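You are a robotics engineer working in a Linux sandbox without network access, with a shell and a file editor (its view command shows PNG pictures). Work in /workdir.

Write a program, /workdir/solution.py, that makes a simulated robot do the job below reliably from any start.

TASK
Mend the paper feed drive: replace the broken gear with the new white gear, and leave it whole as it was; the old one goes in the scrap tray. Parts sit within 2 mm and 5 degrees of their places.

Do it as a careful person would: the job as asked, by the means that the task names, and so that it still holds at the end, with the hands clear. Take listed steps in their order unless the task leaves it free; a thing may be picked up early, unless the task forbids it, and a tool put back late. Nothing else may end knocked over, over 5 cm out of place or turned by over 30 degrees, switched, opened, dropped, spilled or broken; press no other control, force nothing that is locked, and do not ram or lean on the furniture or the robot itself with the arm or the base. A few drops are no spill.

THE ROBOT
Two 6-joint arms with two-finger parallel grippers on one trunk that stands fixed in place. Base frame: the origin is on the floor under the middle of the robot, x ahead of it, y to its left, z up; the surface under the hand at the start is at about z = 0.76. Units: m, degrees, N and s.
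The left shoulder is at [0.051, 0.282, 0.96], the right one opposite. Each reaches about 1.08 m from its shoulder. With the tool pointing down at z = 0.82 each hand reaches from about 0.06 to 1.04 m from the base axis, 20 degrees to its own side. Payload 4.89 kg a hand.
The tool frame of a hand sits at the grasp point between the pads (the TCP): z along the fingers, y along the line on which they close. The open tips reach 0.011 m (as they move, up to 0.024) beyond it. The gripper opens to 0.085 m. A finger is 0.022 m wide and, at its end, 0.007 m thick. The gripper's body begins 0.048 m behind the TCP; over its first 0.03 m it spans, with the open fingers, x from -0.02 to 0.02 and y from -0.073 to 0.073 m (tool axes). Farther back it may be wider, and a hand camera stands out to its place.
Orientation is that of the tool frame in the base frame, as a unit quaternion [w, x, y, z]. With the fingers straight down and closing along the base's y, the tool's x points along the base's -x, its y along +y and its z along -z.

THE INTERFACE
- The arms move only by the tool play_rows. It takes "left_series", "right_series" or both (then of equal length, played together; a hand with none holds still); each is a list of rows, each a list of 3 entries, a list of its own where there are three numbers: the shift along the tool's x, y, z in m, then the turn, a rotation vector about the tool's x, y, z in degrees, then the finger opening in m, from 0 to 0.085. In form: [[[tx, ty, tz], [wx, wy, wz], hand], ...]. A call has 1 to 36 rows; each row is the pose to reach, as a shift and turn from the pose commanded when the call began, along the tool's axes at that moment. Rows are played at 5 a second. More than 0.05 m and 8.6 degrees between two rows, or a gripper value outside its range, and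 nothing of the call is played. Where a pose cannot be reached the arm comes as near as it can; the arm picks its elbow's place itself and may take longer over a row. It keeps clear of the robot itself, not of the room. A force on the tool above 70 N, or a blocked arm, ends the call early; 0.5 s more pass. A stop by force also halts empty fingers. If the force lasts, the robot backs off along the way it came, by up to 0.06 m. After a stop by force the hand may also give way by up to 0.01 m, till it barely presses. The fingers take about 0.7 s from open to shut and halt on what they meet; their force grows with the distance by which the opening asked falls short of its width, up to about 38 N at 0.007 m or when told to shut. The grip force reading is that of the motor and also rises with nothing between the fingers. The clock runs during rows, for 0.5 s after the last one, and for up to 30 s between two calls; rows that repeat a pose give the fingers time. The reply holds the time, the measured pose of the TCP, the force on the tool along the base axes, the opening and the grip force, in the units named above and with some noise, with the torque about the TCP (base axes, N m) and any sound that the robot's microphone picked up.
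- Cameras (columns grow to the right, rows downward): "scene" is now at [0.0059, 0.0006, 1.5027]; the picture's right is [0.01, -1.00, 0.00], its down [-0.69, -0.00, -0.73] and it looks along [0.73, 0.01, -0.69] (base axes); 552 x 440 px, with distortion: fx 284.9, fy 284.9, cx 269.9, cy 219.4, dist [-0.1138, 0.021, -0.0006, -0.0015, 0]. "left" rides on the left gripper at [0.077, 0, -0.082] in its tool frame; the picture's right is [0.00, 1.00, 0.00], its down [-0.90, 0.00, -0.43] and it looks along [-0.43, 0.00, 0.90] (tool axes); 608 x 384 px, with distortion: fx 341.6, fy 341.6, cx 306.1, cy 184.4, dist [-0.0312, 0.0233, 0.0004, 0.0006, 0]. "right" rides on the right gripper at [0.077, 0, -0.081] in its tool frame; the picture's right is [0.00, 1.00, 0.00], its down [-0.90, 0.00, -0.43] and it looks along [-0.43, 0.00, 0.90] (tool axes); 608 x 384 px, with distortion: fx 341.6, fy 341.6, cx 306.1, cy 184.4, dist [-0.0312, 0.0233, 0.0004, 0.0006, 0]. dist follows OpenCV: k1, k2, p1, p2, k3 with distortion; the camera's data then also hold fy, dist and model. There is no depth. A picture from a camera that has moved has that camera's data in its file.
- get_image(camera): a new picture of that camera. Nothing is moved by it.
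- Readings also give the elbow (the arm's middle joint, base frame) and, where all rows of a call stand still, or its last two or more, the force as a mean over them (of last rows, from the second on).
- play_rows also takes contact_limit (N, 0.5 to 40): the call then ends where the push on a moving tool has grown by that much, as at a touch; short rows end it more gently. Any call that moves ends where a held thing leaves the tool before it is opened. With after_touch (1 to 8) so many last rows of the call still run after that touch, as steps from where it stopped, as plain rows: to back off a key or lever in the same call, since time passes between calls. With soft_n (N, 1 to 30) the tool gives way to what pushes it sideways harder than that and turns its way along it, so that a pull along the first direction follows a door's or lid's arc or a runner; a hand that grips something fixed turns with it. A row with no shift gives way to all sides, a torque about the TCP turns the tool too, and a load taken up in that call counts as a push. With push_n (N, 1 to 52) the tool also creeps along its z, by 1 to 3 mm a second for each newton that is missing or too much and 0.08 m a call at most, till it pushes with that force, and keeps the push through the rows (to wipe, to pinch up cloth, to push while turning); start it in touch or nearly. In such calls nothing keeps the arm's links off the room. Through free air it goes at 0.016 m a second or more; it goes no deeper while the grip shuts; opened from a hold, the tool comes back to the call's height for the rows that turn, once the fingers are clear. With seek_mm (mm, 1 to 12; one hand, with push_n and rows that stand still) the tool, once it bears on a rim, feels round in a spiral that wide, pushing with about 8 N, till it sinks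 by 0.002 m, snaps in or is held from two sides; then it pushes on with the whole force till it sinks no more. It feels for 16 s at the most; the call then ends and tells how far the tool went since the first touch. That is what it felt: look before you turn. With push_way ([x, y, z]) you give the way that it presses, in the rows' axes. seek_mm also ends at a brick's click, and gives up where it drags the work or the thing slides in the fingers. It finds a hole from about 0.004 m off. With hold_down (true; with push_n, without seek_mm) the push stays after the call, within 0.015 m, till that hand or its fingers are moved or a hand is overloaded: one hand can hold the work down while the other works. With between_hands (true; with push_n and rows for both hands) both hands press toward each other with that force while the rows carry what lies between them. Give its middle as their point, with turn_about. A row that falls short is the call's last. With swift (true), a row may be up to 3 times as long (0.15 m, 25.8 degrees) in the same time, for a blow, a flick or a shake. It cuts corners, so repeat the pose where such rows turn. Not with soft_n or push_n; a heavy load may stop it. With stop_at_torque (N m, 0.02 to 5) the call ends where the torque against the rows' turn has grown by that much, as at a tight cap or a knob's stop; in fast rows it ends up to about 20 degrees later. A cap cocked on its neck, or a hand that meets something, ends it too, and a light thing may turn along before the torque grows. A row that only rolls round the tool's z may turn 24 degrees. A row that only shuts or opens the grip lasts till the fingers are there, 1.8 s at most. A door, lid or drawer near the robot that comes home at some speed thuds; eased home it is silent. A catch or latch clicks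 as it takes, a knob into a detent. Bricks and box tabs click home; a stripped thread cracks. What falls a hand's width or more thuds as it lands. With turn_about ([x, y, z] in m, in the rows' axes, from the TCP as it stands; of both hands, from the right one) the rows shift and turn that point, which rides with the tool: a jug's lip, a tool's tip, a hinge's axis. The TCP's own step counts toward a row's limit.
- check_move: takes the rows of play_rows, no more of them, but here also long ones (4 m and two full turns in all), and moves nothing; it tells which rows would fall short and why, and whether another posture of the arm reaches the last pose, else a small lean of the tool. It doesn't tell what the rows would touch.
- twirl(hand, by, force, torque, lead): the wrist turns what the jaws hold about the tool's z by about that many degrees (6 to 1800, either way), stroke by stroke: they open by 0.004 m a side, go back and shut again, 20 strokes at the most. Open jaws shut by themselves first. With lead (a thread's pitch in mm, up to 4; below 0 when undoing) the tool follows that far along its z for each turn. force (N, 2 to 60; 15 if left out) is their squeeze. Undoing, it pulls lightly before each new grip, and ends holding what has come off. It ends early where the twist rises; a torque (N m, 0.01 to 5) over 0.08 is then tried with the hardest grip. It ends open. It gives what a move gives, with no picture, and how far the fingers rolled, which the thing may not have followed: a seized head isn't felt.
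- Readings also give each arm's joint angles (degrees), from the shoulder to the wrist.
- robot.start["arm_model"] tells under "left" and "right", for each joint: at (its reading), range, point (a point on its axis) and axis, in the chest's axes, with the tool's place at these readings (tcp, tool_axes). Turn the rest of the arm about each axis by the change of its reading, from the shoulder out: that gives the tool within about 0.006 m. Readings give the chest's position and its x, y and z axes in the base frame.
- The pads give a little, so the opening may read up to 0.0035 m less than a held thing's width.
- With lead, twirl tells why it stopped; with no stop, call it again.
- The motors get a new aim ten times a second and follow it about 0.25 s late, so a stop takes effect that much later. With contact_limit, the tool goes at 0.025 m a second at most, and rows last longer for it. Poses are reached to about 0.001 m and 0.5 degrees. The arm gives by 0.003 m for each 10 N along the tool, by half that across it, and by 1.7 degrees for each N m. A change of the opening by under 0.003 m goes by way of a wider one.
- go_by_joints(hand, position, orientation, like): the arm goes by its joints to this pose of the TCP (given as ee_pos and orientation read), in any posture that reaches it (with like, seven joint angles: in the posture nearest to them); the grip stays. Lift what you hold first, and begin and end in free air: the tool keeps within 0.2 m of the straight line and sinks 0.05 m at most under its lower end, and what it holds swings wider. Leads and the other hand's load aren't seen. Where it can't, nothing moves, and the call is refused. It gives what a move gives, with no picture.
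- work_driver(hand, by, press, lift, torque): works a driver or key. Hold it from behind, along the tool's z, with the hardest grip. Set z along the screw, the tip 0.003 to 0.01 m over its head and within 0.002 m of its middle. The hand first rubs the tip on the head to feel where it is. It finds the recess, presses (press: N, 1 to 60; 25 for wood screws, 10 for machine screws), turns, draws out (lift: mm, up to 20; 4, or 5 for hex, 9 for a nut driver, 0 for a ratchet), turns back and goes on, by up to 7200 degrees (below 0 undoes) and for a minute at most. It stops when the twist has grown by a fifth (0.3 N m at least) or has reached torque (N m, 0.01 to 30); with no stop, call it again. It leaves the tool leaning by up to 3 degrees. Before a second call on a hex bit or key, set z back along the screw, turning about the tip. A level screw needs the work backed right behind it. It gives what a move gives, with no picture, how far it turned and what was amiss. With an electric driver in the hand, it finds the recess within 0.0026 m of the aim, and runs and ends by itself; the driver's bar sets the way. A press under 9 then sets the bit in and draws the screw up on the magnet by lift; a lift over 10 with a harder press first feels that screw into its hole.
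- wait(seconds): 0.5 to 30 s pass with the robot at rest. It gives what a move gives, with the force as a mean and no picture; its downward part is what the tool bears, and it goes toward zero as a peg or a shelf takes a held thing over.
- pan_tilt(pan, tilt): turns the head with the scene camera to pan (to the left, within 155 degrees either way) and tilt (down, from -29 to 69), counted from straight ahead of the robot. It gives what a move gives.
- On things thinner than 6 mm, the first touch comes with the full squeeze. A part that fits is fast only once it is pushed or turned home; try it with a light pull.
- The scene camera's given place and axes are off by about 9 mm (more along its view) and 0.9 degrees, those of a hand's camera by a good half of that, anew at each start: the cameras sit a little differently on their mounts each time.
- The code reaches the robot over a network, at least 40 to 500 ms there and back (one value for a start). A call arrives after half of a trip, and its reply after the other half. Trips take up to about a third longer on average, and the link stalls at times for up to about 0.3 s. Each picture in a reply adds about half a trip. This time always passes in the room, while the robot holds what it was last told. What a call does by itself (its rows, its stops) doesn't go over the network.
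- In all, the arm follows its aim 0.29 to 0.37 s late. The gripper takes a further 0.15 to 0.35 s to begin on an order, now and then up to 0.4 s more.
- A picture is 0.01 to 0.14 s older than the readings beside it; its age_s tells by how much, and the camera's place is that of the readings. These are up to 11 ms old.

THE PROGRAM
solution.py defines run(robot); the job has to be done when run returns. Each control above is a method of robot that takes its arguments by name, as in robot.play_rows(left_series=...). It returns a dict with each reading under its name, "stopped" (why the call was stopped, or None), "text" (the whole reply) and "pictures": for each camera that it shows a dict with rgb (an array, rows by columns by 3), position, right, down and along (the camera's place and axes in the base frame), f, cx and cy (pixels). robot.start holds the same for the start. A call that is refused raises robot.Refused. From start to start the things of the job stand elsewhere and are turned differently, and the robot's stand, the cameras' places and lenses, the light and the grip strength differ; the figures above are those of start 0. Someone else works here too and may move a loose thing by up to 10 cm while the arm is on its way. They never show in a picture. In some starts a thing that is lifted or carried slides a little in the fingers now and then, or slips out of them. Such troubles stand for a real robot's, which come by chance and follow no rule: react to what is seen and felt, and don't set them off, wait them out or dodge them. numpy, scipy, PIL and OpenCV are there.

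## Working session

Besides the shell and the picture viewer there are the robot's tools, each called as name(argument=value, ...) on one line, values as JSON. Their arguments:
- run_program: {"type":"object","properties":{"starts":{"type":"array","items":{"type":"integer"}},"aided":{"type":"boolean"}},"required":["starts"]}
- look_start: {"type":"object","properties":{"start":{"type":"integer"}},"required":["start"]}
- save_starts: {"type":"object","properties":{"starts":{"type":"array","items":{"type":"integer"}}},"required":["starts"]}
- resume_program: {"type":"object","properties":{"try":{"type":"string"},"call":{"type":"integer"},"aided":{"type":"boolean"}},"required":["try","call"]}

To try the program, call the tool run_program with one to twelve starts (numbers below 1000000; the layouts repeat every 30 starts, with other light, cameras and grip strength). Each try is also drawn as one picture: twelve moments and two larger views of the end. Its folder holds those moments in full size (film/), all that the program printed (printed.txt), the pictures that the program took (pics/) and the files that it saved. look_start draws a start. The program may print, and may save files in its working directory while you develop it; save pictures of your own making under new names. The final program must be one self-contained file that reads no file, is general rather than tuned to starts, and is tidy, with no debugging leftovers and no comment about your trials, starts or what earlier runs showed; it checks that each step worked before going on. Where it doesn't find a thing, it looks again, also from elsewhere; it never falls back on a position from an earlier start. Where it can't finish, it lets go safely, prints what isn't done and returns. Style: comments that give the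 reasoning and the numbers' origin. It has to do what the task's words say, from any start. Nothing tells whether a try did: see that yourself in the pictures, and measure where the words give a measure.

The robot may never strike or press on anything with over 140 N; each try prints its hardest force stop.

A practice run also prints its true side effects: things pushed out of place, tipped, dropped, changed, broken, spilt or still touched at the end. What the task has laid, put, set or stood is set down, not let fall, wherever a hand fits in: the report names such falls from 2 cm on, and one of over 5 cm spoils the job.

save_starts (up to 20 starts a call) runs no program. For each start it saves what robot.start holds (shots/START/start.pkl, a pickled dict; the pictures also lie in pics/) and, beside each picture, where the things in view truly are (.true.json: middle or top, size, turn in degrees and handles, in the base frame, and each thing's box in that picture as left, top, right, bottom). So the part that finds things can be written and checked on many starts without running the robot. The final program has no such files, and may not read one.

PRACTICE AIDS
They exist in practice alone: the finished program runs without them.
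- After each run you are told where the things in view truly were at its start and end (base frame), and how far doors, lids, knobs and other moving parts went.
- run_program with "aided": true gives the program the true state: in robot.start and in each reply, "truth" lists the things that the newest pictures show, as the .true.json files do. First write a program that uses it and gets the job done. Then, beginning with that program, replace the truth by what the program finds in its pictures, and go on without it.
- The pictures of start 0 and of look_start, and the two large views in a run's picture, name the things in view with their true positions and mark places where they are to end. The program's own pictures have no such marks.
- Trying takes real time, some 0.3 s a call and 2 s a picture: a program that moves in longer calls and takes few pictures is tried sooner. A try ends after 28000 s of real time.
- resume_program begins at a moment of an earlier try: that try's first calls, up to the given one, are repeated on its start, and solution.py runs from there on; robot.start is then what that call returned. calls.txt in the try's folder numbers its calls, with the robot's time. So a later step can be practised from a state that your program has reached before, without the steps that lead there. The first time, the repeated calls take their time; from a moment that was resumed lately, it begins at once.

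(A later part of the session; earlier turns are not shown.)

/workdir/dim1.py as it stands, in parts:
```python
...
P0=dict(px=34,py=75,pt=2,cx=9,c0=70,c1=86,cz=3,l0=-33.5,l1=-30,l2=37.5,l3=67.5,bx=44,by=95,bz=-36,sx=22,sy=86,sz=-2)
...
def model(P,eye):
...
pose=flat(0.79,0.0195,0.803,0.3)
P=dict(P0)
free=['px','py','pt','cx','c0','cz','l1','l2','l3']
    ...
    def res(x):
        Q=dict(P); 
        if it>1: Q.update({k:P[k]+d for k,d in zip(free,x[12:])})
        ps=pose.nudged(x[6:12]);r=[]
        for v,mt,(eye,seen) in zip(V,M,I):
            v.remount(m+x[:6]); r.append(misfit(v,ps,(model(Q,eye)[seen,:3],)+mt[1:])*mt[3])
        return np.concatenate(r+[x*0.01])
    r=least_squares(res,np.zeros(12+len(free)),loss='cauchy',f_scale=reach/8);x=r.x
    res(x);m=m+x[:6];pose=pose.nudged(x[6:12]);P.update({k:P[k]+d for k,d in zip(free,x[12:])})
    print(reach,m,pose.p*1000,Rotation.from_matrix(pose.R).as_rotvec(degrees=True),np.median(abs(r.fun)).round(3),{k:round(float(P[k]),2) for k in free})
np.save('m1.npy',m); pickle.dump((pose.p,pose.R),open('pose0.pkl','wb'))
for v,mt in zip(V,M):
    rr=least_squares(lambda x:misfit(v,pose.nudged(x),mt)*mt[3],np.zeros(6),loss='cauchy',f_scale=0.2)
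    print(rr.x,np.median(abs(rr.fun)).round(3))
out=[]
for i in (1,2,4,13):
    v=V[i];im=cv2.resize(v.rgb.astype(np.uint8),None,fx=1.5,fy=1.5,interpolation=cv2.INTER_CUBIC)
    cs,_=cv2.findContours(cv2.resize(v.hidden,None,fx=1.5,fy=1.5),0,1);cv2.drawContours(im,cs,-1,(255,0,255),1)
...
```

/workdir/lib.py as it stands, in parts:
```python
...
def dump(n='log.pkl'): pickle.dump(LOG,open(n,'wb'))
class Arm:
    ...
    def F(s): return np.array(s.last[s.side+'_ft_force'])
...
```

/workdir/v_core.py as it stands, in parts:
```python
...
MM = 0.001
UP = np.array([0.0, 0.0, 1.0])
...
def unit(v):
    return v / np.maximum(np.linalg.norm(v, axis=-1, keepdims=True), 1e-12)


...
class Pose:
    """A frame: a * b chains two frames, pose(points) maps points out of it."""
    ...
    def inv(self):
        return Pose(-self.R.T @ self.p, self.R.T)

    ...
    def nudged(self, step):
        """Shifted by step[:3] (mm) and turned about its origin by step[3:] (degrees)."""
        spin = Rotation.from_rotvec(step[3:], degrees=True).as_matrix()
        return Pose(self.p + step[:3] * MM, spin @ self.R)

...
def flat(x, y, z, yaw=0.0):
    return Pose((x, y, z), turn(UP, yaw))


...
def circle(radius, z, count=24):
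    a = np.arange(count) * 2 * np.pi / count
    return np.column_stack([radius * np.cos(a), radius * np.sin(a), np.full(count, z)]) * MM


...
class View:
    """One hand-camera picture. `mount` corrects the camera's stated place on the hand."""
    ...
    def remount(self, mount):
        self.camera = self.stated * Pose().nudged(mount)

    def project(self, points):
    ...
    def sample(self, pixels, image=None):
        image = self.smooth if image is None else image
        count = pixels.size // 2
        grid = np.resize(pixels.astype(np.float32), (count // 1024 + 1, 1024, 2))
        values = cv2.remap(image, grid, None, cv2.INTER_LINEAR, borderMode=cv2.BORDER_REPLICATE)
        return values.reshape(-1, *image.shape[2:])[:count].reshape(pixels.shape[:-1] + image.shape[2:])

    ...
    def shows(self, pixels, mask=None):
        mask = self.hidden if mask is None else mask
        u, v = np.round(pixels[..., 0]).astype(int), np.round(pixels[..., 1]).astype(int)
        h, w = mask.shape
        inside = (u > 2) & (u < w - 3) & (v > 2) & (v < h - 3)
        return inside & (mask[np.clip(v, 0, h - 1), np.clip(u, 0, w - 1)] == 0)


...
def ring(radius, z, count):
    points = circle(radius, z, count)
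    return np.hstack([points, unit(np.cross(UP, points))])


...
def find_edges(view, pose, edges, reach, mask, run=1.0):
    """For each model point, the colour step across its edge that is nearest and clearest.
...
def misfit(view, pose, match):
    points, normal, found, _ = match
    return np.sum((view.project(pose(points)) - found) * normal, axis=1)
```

View /workdir/pics/m1.png

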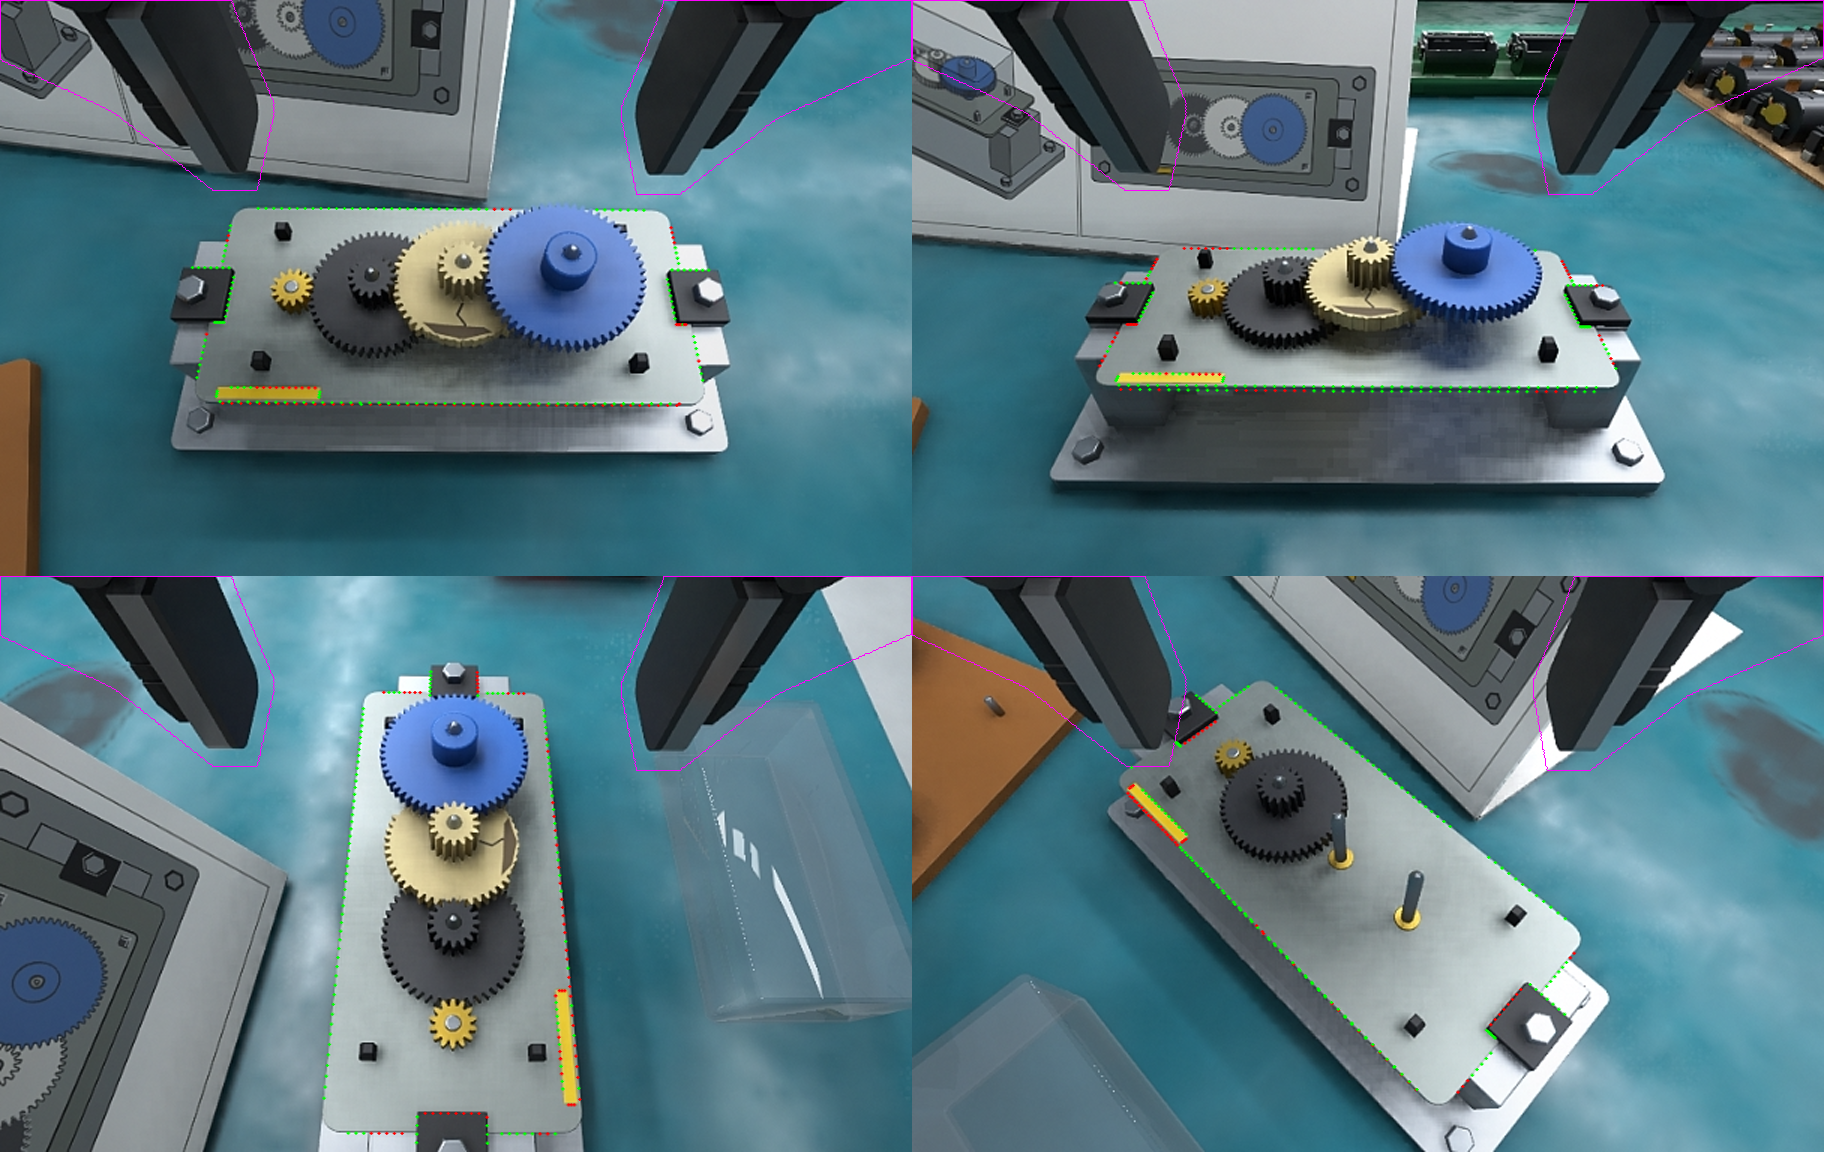

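```bash
cd /workdir; python3 - <<'E'
s=open('dim1.py').read()
s=s.replace("v.remount(m+x[:6]);","v.remount(m+x[:6]); ex=EX+x[-5:]; v.camera=v.camera.nudged(np.r_[0,0,0,ex[:3]*W[0]]); v.K[0,0]=v.K[1,1]=341.6+ex[3]*W[1]; v.dist[0]=-0.0312+ex[4]*0.01*W[2];")
s=s.replace("np.zeros(12+len(free))","np.zeros(17+len(free))").replace("res(x);m=","res(x);EX=EX+x[-5:];m=").replace("P=dict(P0)","P=dict(P0);EX=np.zeros(5);import sys;W=[float(a) for a in sys.argv[1:]]")
s=s.replace("    print(reach,m","    if it==6: print(EX,m").replace("np.save('m1.npy',m); pickle.dump((pose.p,pose.R),open('pose0.pkl','wb'))","")
s=s[:s.index("for v,mt in zip(V,M):\n    rr")]+'''
for v,mt in zip(V,M):
    rr=least_squares(lambda x:misfit(v,pose.nudged(np.r_[x[:3],0,0,x[3]]),mt)*mt[3],np.zeros(4),loss='cauchy',f_scale=0.2)
    print(rr.x,np.median(abs(rr.fun)).round(3),end=' ')
print()
'''
open('dim2.py','w').write(s)
E
python3 dim2.py 0 0 0; python3 dim2.py 1 0 0; python3 dim2.py 1 1 1; python3 dim2.py 0 1 1
```

```text
[0. 0. 0. 0. 0.] [-1.06 -4.47  2.18  0.21 -0.15 -0.22] [789.9   19.15 801.75] [-0.08 -0.04  0.08] 0.193 {'px': 34.22, 'py': 75.97, 'pt': 1.91, 'cx': 9.02, 'c0': 71.13, 'cz': 2.73, 'l1': -29.86, 'l2': 38.48, 'l3': 68.99}
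[-0.1  -0.17 -0.46  0.05] 0.155 [ 0.08  0.   -0.02 -0.01] 0.125 [ 0.08  0.01 -0.11  0.04] 0.106 [ 0.12 -0.22  0.01 -0.03] 0.151 [-0.08 -0.14  0.32  0.  ] 0.109 [0.03 0.05 0.14 0.03] 0.191 [ 0.03 -0.01  0.2  -0.01] 0.139 [ 0.02 -0.24 -0.09 -0.01] 0.085 [ 0.1  -0.05  0.13 -0.02] 0.209 [0.15 0.48 0.48 0.  ] 0.09 [-0.05 -0.08 -0.02  0.  ] 0.148 [-0.08  0.28  0.06  0.03] 0.158 [-0.11  0.11  0.1   0.03] 0.133 [ 0.01  0.35 -0.   -0.  ] 0.084 
[ 0.1  -0.18 -0.03  0.    0.  ] [-0.91 -4.48  3.22  0.15 -0.19 -0.14] [790.43  19.32 802.19] [ 0.07 -0.34 -0.02] 0.186 {'px': 33.95, 'py': 75.36, 'pt': 1.89, 'cx': 8.96, 'c0': 70.65, 'cz': 2.74, 'l1': -29.6, 'l2': 38.22, 'l3': 68.52}
[-0.06 -0.08 -0.37  0.05] 0.147 [ 0.09  0.06 -0.06  0.01] 0.118 [-0.08 -0.01  0.09  0.05] 0.098 [ 0.08 -0.22 -0.08 -0.  ] 0.149 [-0.14 -0.1   0.11 -0.02] 0.121 [ 0.07 -0.   -0.01  0.04] 0.168 [-0.01 -0.02 -0.1  -0.06] 0.137 [ 0.02 -0.1  -0.09 -0.02] 0.094 [ 0.26 -0.2   1.05 -0.  ] 0.231 [ 0.09  0.24  0.14 -0.01] 0.1 [-0.05 -0.2  -0.13  0.02] 0.132 [-0.22  0.16  0.23  0.04] 0.148 [-0.08  0.08  0.08  0.04] 0.125 [-0.01  0.26  0.11 -0.01] 0.077 
[ 0.11 -0.18 -0.01 -2.12  0.12] [-0.94 -4.32  3.42  0.22 -0.19 -0.15] [790.41  19.39 802.17] [ 0.07 -0.33  0.  ] 0.181 {'px': 34.1, 'py': 75.69, 'pt': 1.89, 'cx': 9.01, 'c0': 70.98, 'cz': 2.69, 'l1': -29.75, 'l2': 38.37, 'l3': 68.8}
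[-0.09 -0.11 -0.09  0.04] 0.157 [ 0.    0.02  0.13 -0.  ] 0.125 [-0.23 -0.04  0.2   0.03] 0.1 [ 0.02 -0.22  0.1  -0.02] 0.137 [-0.13 -0.06  0.31 -0.02] 0.122 [0.07 0.03 0.22 0.05] 0.154 [ 0.06 -0.    0.07 -0.04] 0.125 [-0.05 -0.17  0.11 -0.01] 0.092 [ 0.02 -0.03  0.24 -0.02] 0.234 [ 0.09  0.37  0.35 -0.01] 0.107 [-0.1  -0.17 -0.   -0.  ] 0.132 [-0.35  0.16  0.34  0.01] 0.125 [-0.18  0.08  0.27  0.03] 0.134 [-0.1   0.01  0.4  -0.  ] 0.102 
[ 0.    0.   -0.   -0.92  0.49] [-1.11 -4.36  2.23  0.24 -0.14 -0.23] [789.9   19.15 801.77] [-0.08 -0.03  0.1 ] 0.19 {'px': 34.28, 'py': 76.05, 'pt': 1.92, 'cx': 9.04, 'c0': 71.23, 'cz': 2.71, 'l1': -29.91, 'l2': 38.54, 'l3': 69.08}
[-0.11 -0.15 -0.38  0.03] 0.15 [ 0.08 -0.   -0.02 -0.01] 0.139 [ 0.07  0.01 -0.11  0.04] 0.118 [ 0.12 -0.24  0.03 -0.04] 0.144 [-0.08 -0.14  0.33 -0.  ] 0.112 [0.03 0.08 0.19 0.02] 0.201 [ 0.03 -0.02  0.21 -0.01] 0.122 [ 0.02 -0.23 -0.09 -0.01] 0.083 [ 0.11 -0.05  0.17  0.  ] 0.245 [ 0.15  0.42  0.47 -0.  ] 0.099 [-0.05 -0.11 -0.04 -0.01] 0.139 [-0.07  0.26  0.04 -0.  ] 0.16 [-0.11  0.11  0.08  0.03] 0.135 [ 0.01  0.35  0.   -0.  ] 0.083 
```

```bash
cd /workdir; cat > dim3.py <<'E'
from v_core import *
import pickle
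np.set_printoptions(suppress=True,linewidth=200,precision=2)
ld=lambda n:pickle.load(open(f'runs/{n}_start0/log.pkl','rb'))
A,B,C,D=ld('005'),ld('006'),ld('007'),ld('010')
m=np.load('m1.npy'); drive=Pose(*pickle.load(open('pose0.pkl','rb')))
def polar(v,pose,z,r0,r1):
    r=np.arange(r1,r0,-0.05);a=np.arange(1600)*2*np.pi/1600
    X=np.stack([r[:,None]*np.cos(a),r[:,None]*np.sin(a),np.full((len(r),len(a)),z)],-1)*MM
    return v.sample(v.project(pose(X)),v.rgb)
out=[]
def go(e,pose,z,r0,r1,rm):
    v=View(e['pic'],e['w'],m);im=polar(v,pose,z,r0,r1);out.append(im);out.append(np.zeros((4,1600,3)))
    g=im[int((r1-rm)/0.05)].mean(1);F=abs(np.fft.rfft(g));print(np.argsort(-F[10:])[:3]+10)
op=[e for e in A if e['tag']=='open']
go(op[5],drive*flat(0,-0.0315,0),19,18,24,21)
go(op[5],drive*flat(0,-0.0033,0),13,16,22,18.7)
go(op[5],drive*flat(0,-0.0033,0),23,1,8,5.5)
go(op[5],drive*flat(0,0.0235,0),6,16,22,18.7)
go(C[7],flat(0.672,0.1715,0.766),12,16,22,18.7)
go(C[7],flat(0.672,0.1715,0.766),22,1,8,5.5)
go(op[5],drive*flat(0,-0.0315,0),28,1,9,5.5)
cv2.imwrite('pics/m1.png',np.vstack(out)[...,::-1])
E
python3 dim3.py
```

```text
[53 52 54]
[18 11 16]
[15 16 14]
[12 13 10]
[49 50 51]
[15 16 14]
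[19 18 20][ WARN:0@0.443] global loadsave.cpp:1063 imwrite_ Unsupported depth image for selected encoder is fallbacked to CV_8U.
```

View /workdir/pics/m1.png

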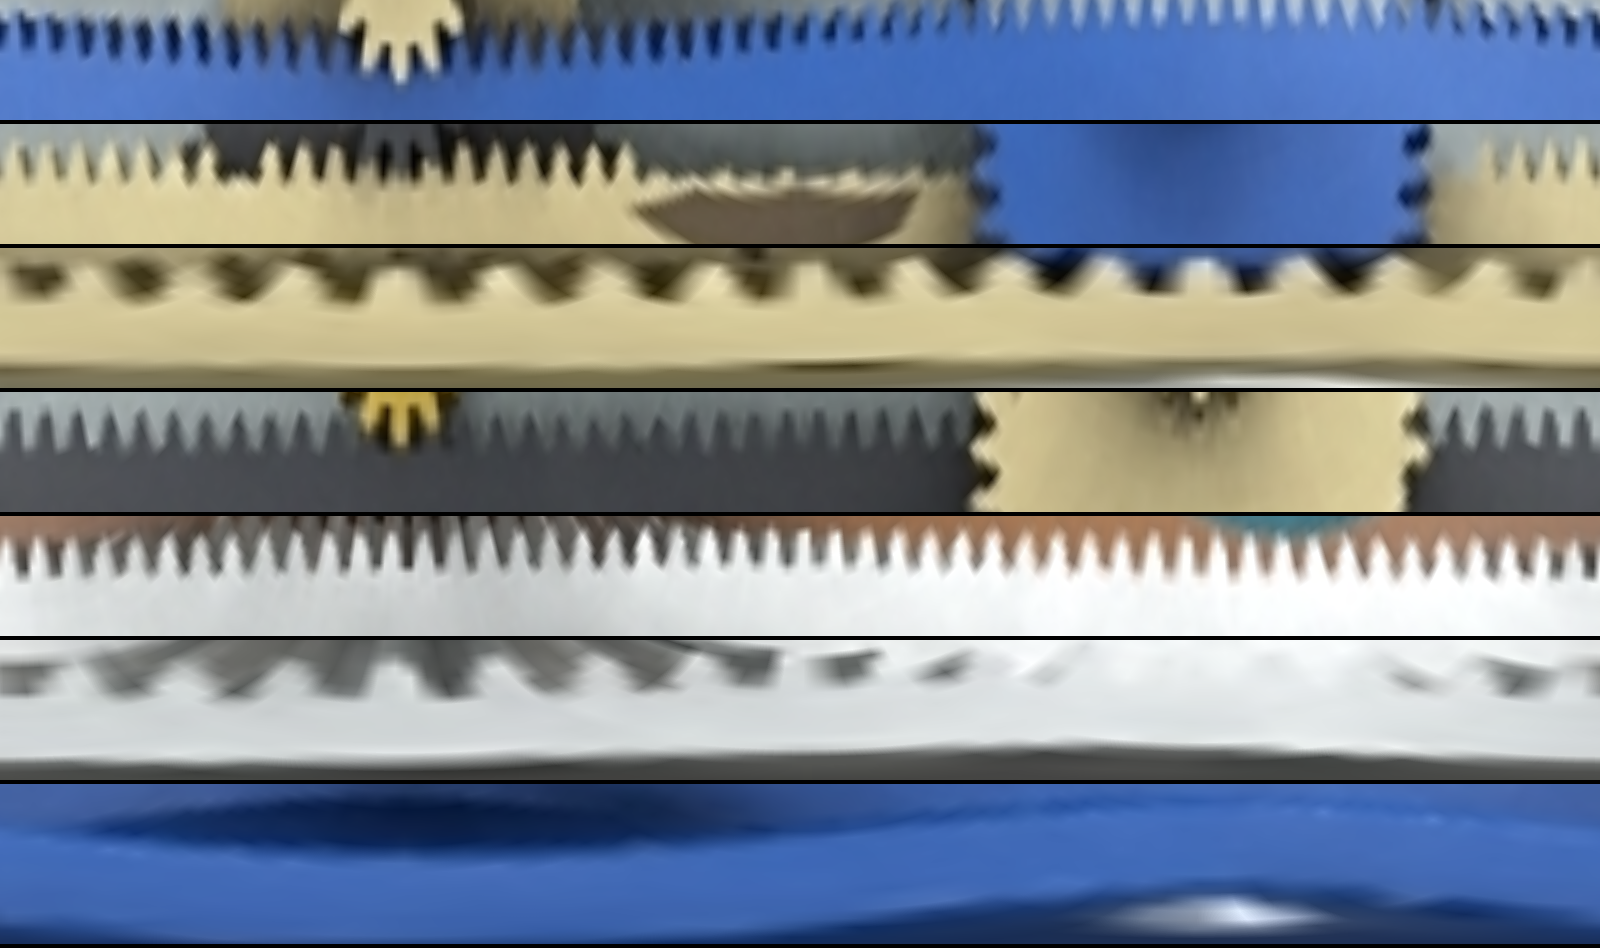

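```bash
cd /workdir; cat > dim4.py <<'E'
from v_core import *
import pickle,sys
np.set_printoptions(suppress=True,linewidth=200,precision=2)
ld=lambda n:pickle.load(open(f'runs/{n}_start0/log.pkl','rb'))
A,B,C,D=ld('005'),ld('006'),ld('007'),ld('010')
m=np.load('m1.npy'); drive=Pose(*pickle.load(open('pose0.pkl','rb')))
def toothed(N,rp,z,ph,add=0.8,ded=1.0,w=0.25):
    out=[]
    for frac,r,sl in ((0,rp+add,None),(0.5,rp-ded,None),(w,rp,-1),(-w,rp,1)):
        a=np.radians(ph)+(np.arange(N)+frac)*2*np.pi/N
        e=np.column_stack([np.cos(a),np.sin(a),0*a]);t=np.cross(UP,e)
        out.append(np.hstack([(e*r+UP*z)*MM,t if sl is None else unit(e+sl*0.4*t)]))
    return np.vstack(out)
def fit(E,model,P,free,pose,occ=lambda v:v.hidden,reaches=(2,1.5,1.5,1,1,1),name='m1',run=0.5):
    V=[View(e['pic'],e['w'],m) for e in E]
    for reach in reaches:
        M=[];I=[]
        for v in V:
            eye=pose.inv()(v.camera.p); Ed=model(P,eye); mask=occ(v)
            seen=v.shows(v.project(pose(Ed[:,:3])),mask)
            M.append(find_edges(v,pose,Ed,reach,mask,run));I.append((eye,seen))
        def res(x):
            Q=dict(P); Q.update({k:P[k]+d for k,d in zip(free,x)})
            return np.concatenate([misfit(v,pose,(model(Q,eye)[seen,:3],)+mt[1:])*mt[3] for v,mt,(eye,seen) in zip(V,M,I)]+[x*0.05])
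        r=least_squares(res,np.zeros(len(free)),loss='cauchy',f_scale=0.3,diff_step=None);P.update({k:P[k]+d for k,d in zip(free,r.x)})
    print(np.median(abs(r.fun)).round(3),{k:round(float(P[k]),2) for k in free})
    out=[]
    for v,mt,(eye,seen) in list(zip(V,M,I))[:3]:
        pts=model(P,eye)[seen,:3];px=v.project(pose(pts));c=np.round((px.min(0)+px.max(0))/2).astype(int);h=int(np.ptp(px,axis=0).max()/2+8);s=600/(2*h)
        im=cv2.warpAffine(v.rgb,np.array([[s,0,-(c[0]-h)*s],[0,s,-(c[1]-h)*s]]),(600,600),flags=cv2.INTER_CUBIC).clip(0,255).astype(np.uint8)
        for p,e in zip(px,misfit(v,pose,(pts,)+mt[1:])):
            cv2.circle(im,tuple(np.round((p-c+h)*s*16).astype(int)),24,(0,255,0) if abs(e)<0.4 else (255,0,0),-1,16,4)
        out.append(im[::-1,::-1])
    while len(out)<3: out.append(out[0]*0)
    return np.hstack(out)
if __name__=='__main__':
  op=[e for e in A if e['tag']=='open']
  def blue(P,eye):
    E=np.vstack([toothed(56,P['rp'],P['zw'],P['ph'],P['add'],P['ded'],P['w']),ring(P['rh'],P['zh'],40)]);E[:,:2]+=np.array([P['x'],P['y']])*MM;return E
  def white(P,eye):
    E=np.vstack([toothed(50,P['rp'],P['zw'],P['ph'],P['add'],P['ded'],P['w']),toothed(16,P['rh'],P['zh'],P['ph2']),ring(P['rb'],P['zh'],16)]);E[:,:2]+=np.array([P['x'],P['y']])*MM;return E
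  o=[]
  for ph in (0,3.2):
    im=fit([op[i] for i in (4,1,8,0,2,3,5,6,7)],blue,dict(rp=22.4,zw=18.5,ph=90+ph,add=.8,ded=1,w=.25,rh=7,zh=28,x=0,y=-32.4),['x','y','zw','zh','ph','rh','add','ded','w'],drive)
    o.append(im)
  for ph in (0,3.6):
    im=fit([op[i] for i in (4,1,8,0,2,3,5,6,7)],white,dict(rp=20,zw=13,ph=90+ph,ph2=90,add=.8,ded=1,w=.25,rh=6.4,rb=2,zh=23,x=0,y=-3.6),['x','y','zw','zh','ph','ph2','rh','add','ded','w'],drive)
    o.append(im)
  cv2.imwrite('pics/m1.png',np.vstack(o)[...,::-1][:, :1200])
E
python3 dim4.py
```

```text
0.245 {'x': 0.01, 'y': -32.88, 'zw': 19.29, 'zh': 28.04, 'ph': 89.97, 'rh': 6.47, 'add': 1.0, 'ded': 0.63, 'w': 0.27}
0.257 {'x': 0.31, 'y': -32.87, 'zw': 18.04, 'zh': 28.29, 'ph': 93.4, 'rh': 6.77, 'add': 0.91, 'ded': 0.33, 'w': 0.26}
0.211 {'x': 0.01, 'y': -3.71, 'zw': 12.65, 'zh': 23.34, 'ph': 89.95, 'ph2': 90.01, 'rh': 6.5, 'add': 1.05, 'ded': 0.6, 'w': 0.25}
0.178 {'x': 0.02, 'y': -3.74, 'zw': 12.71, 'zh': 23.33, 'ph': 93.61, 'ph2': 89.98, 'rh': 6.5, 'add': 1.17, 'ded': 0.37, 'w': 0.25}
```

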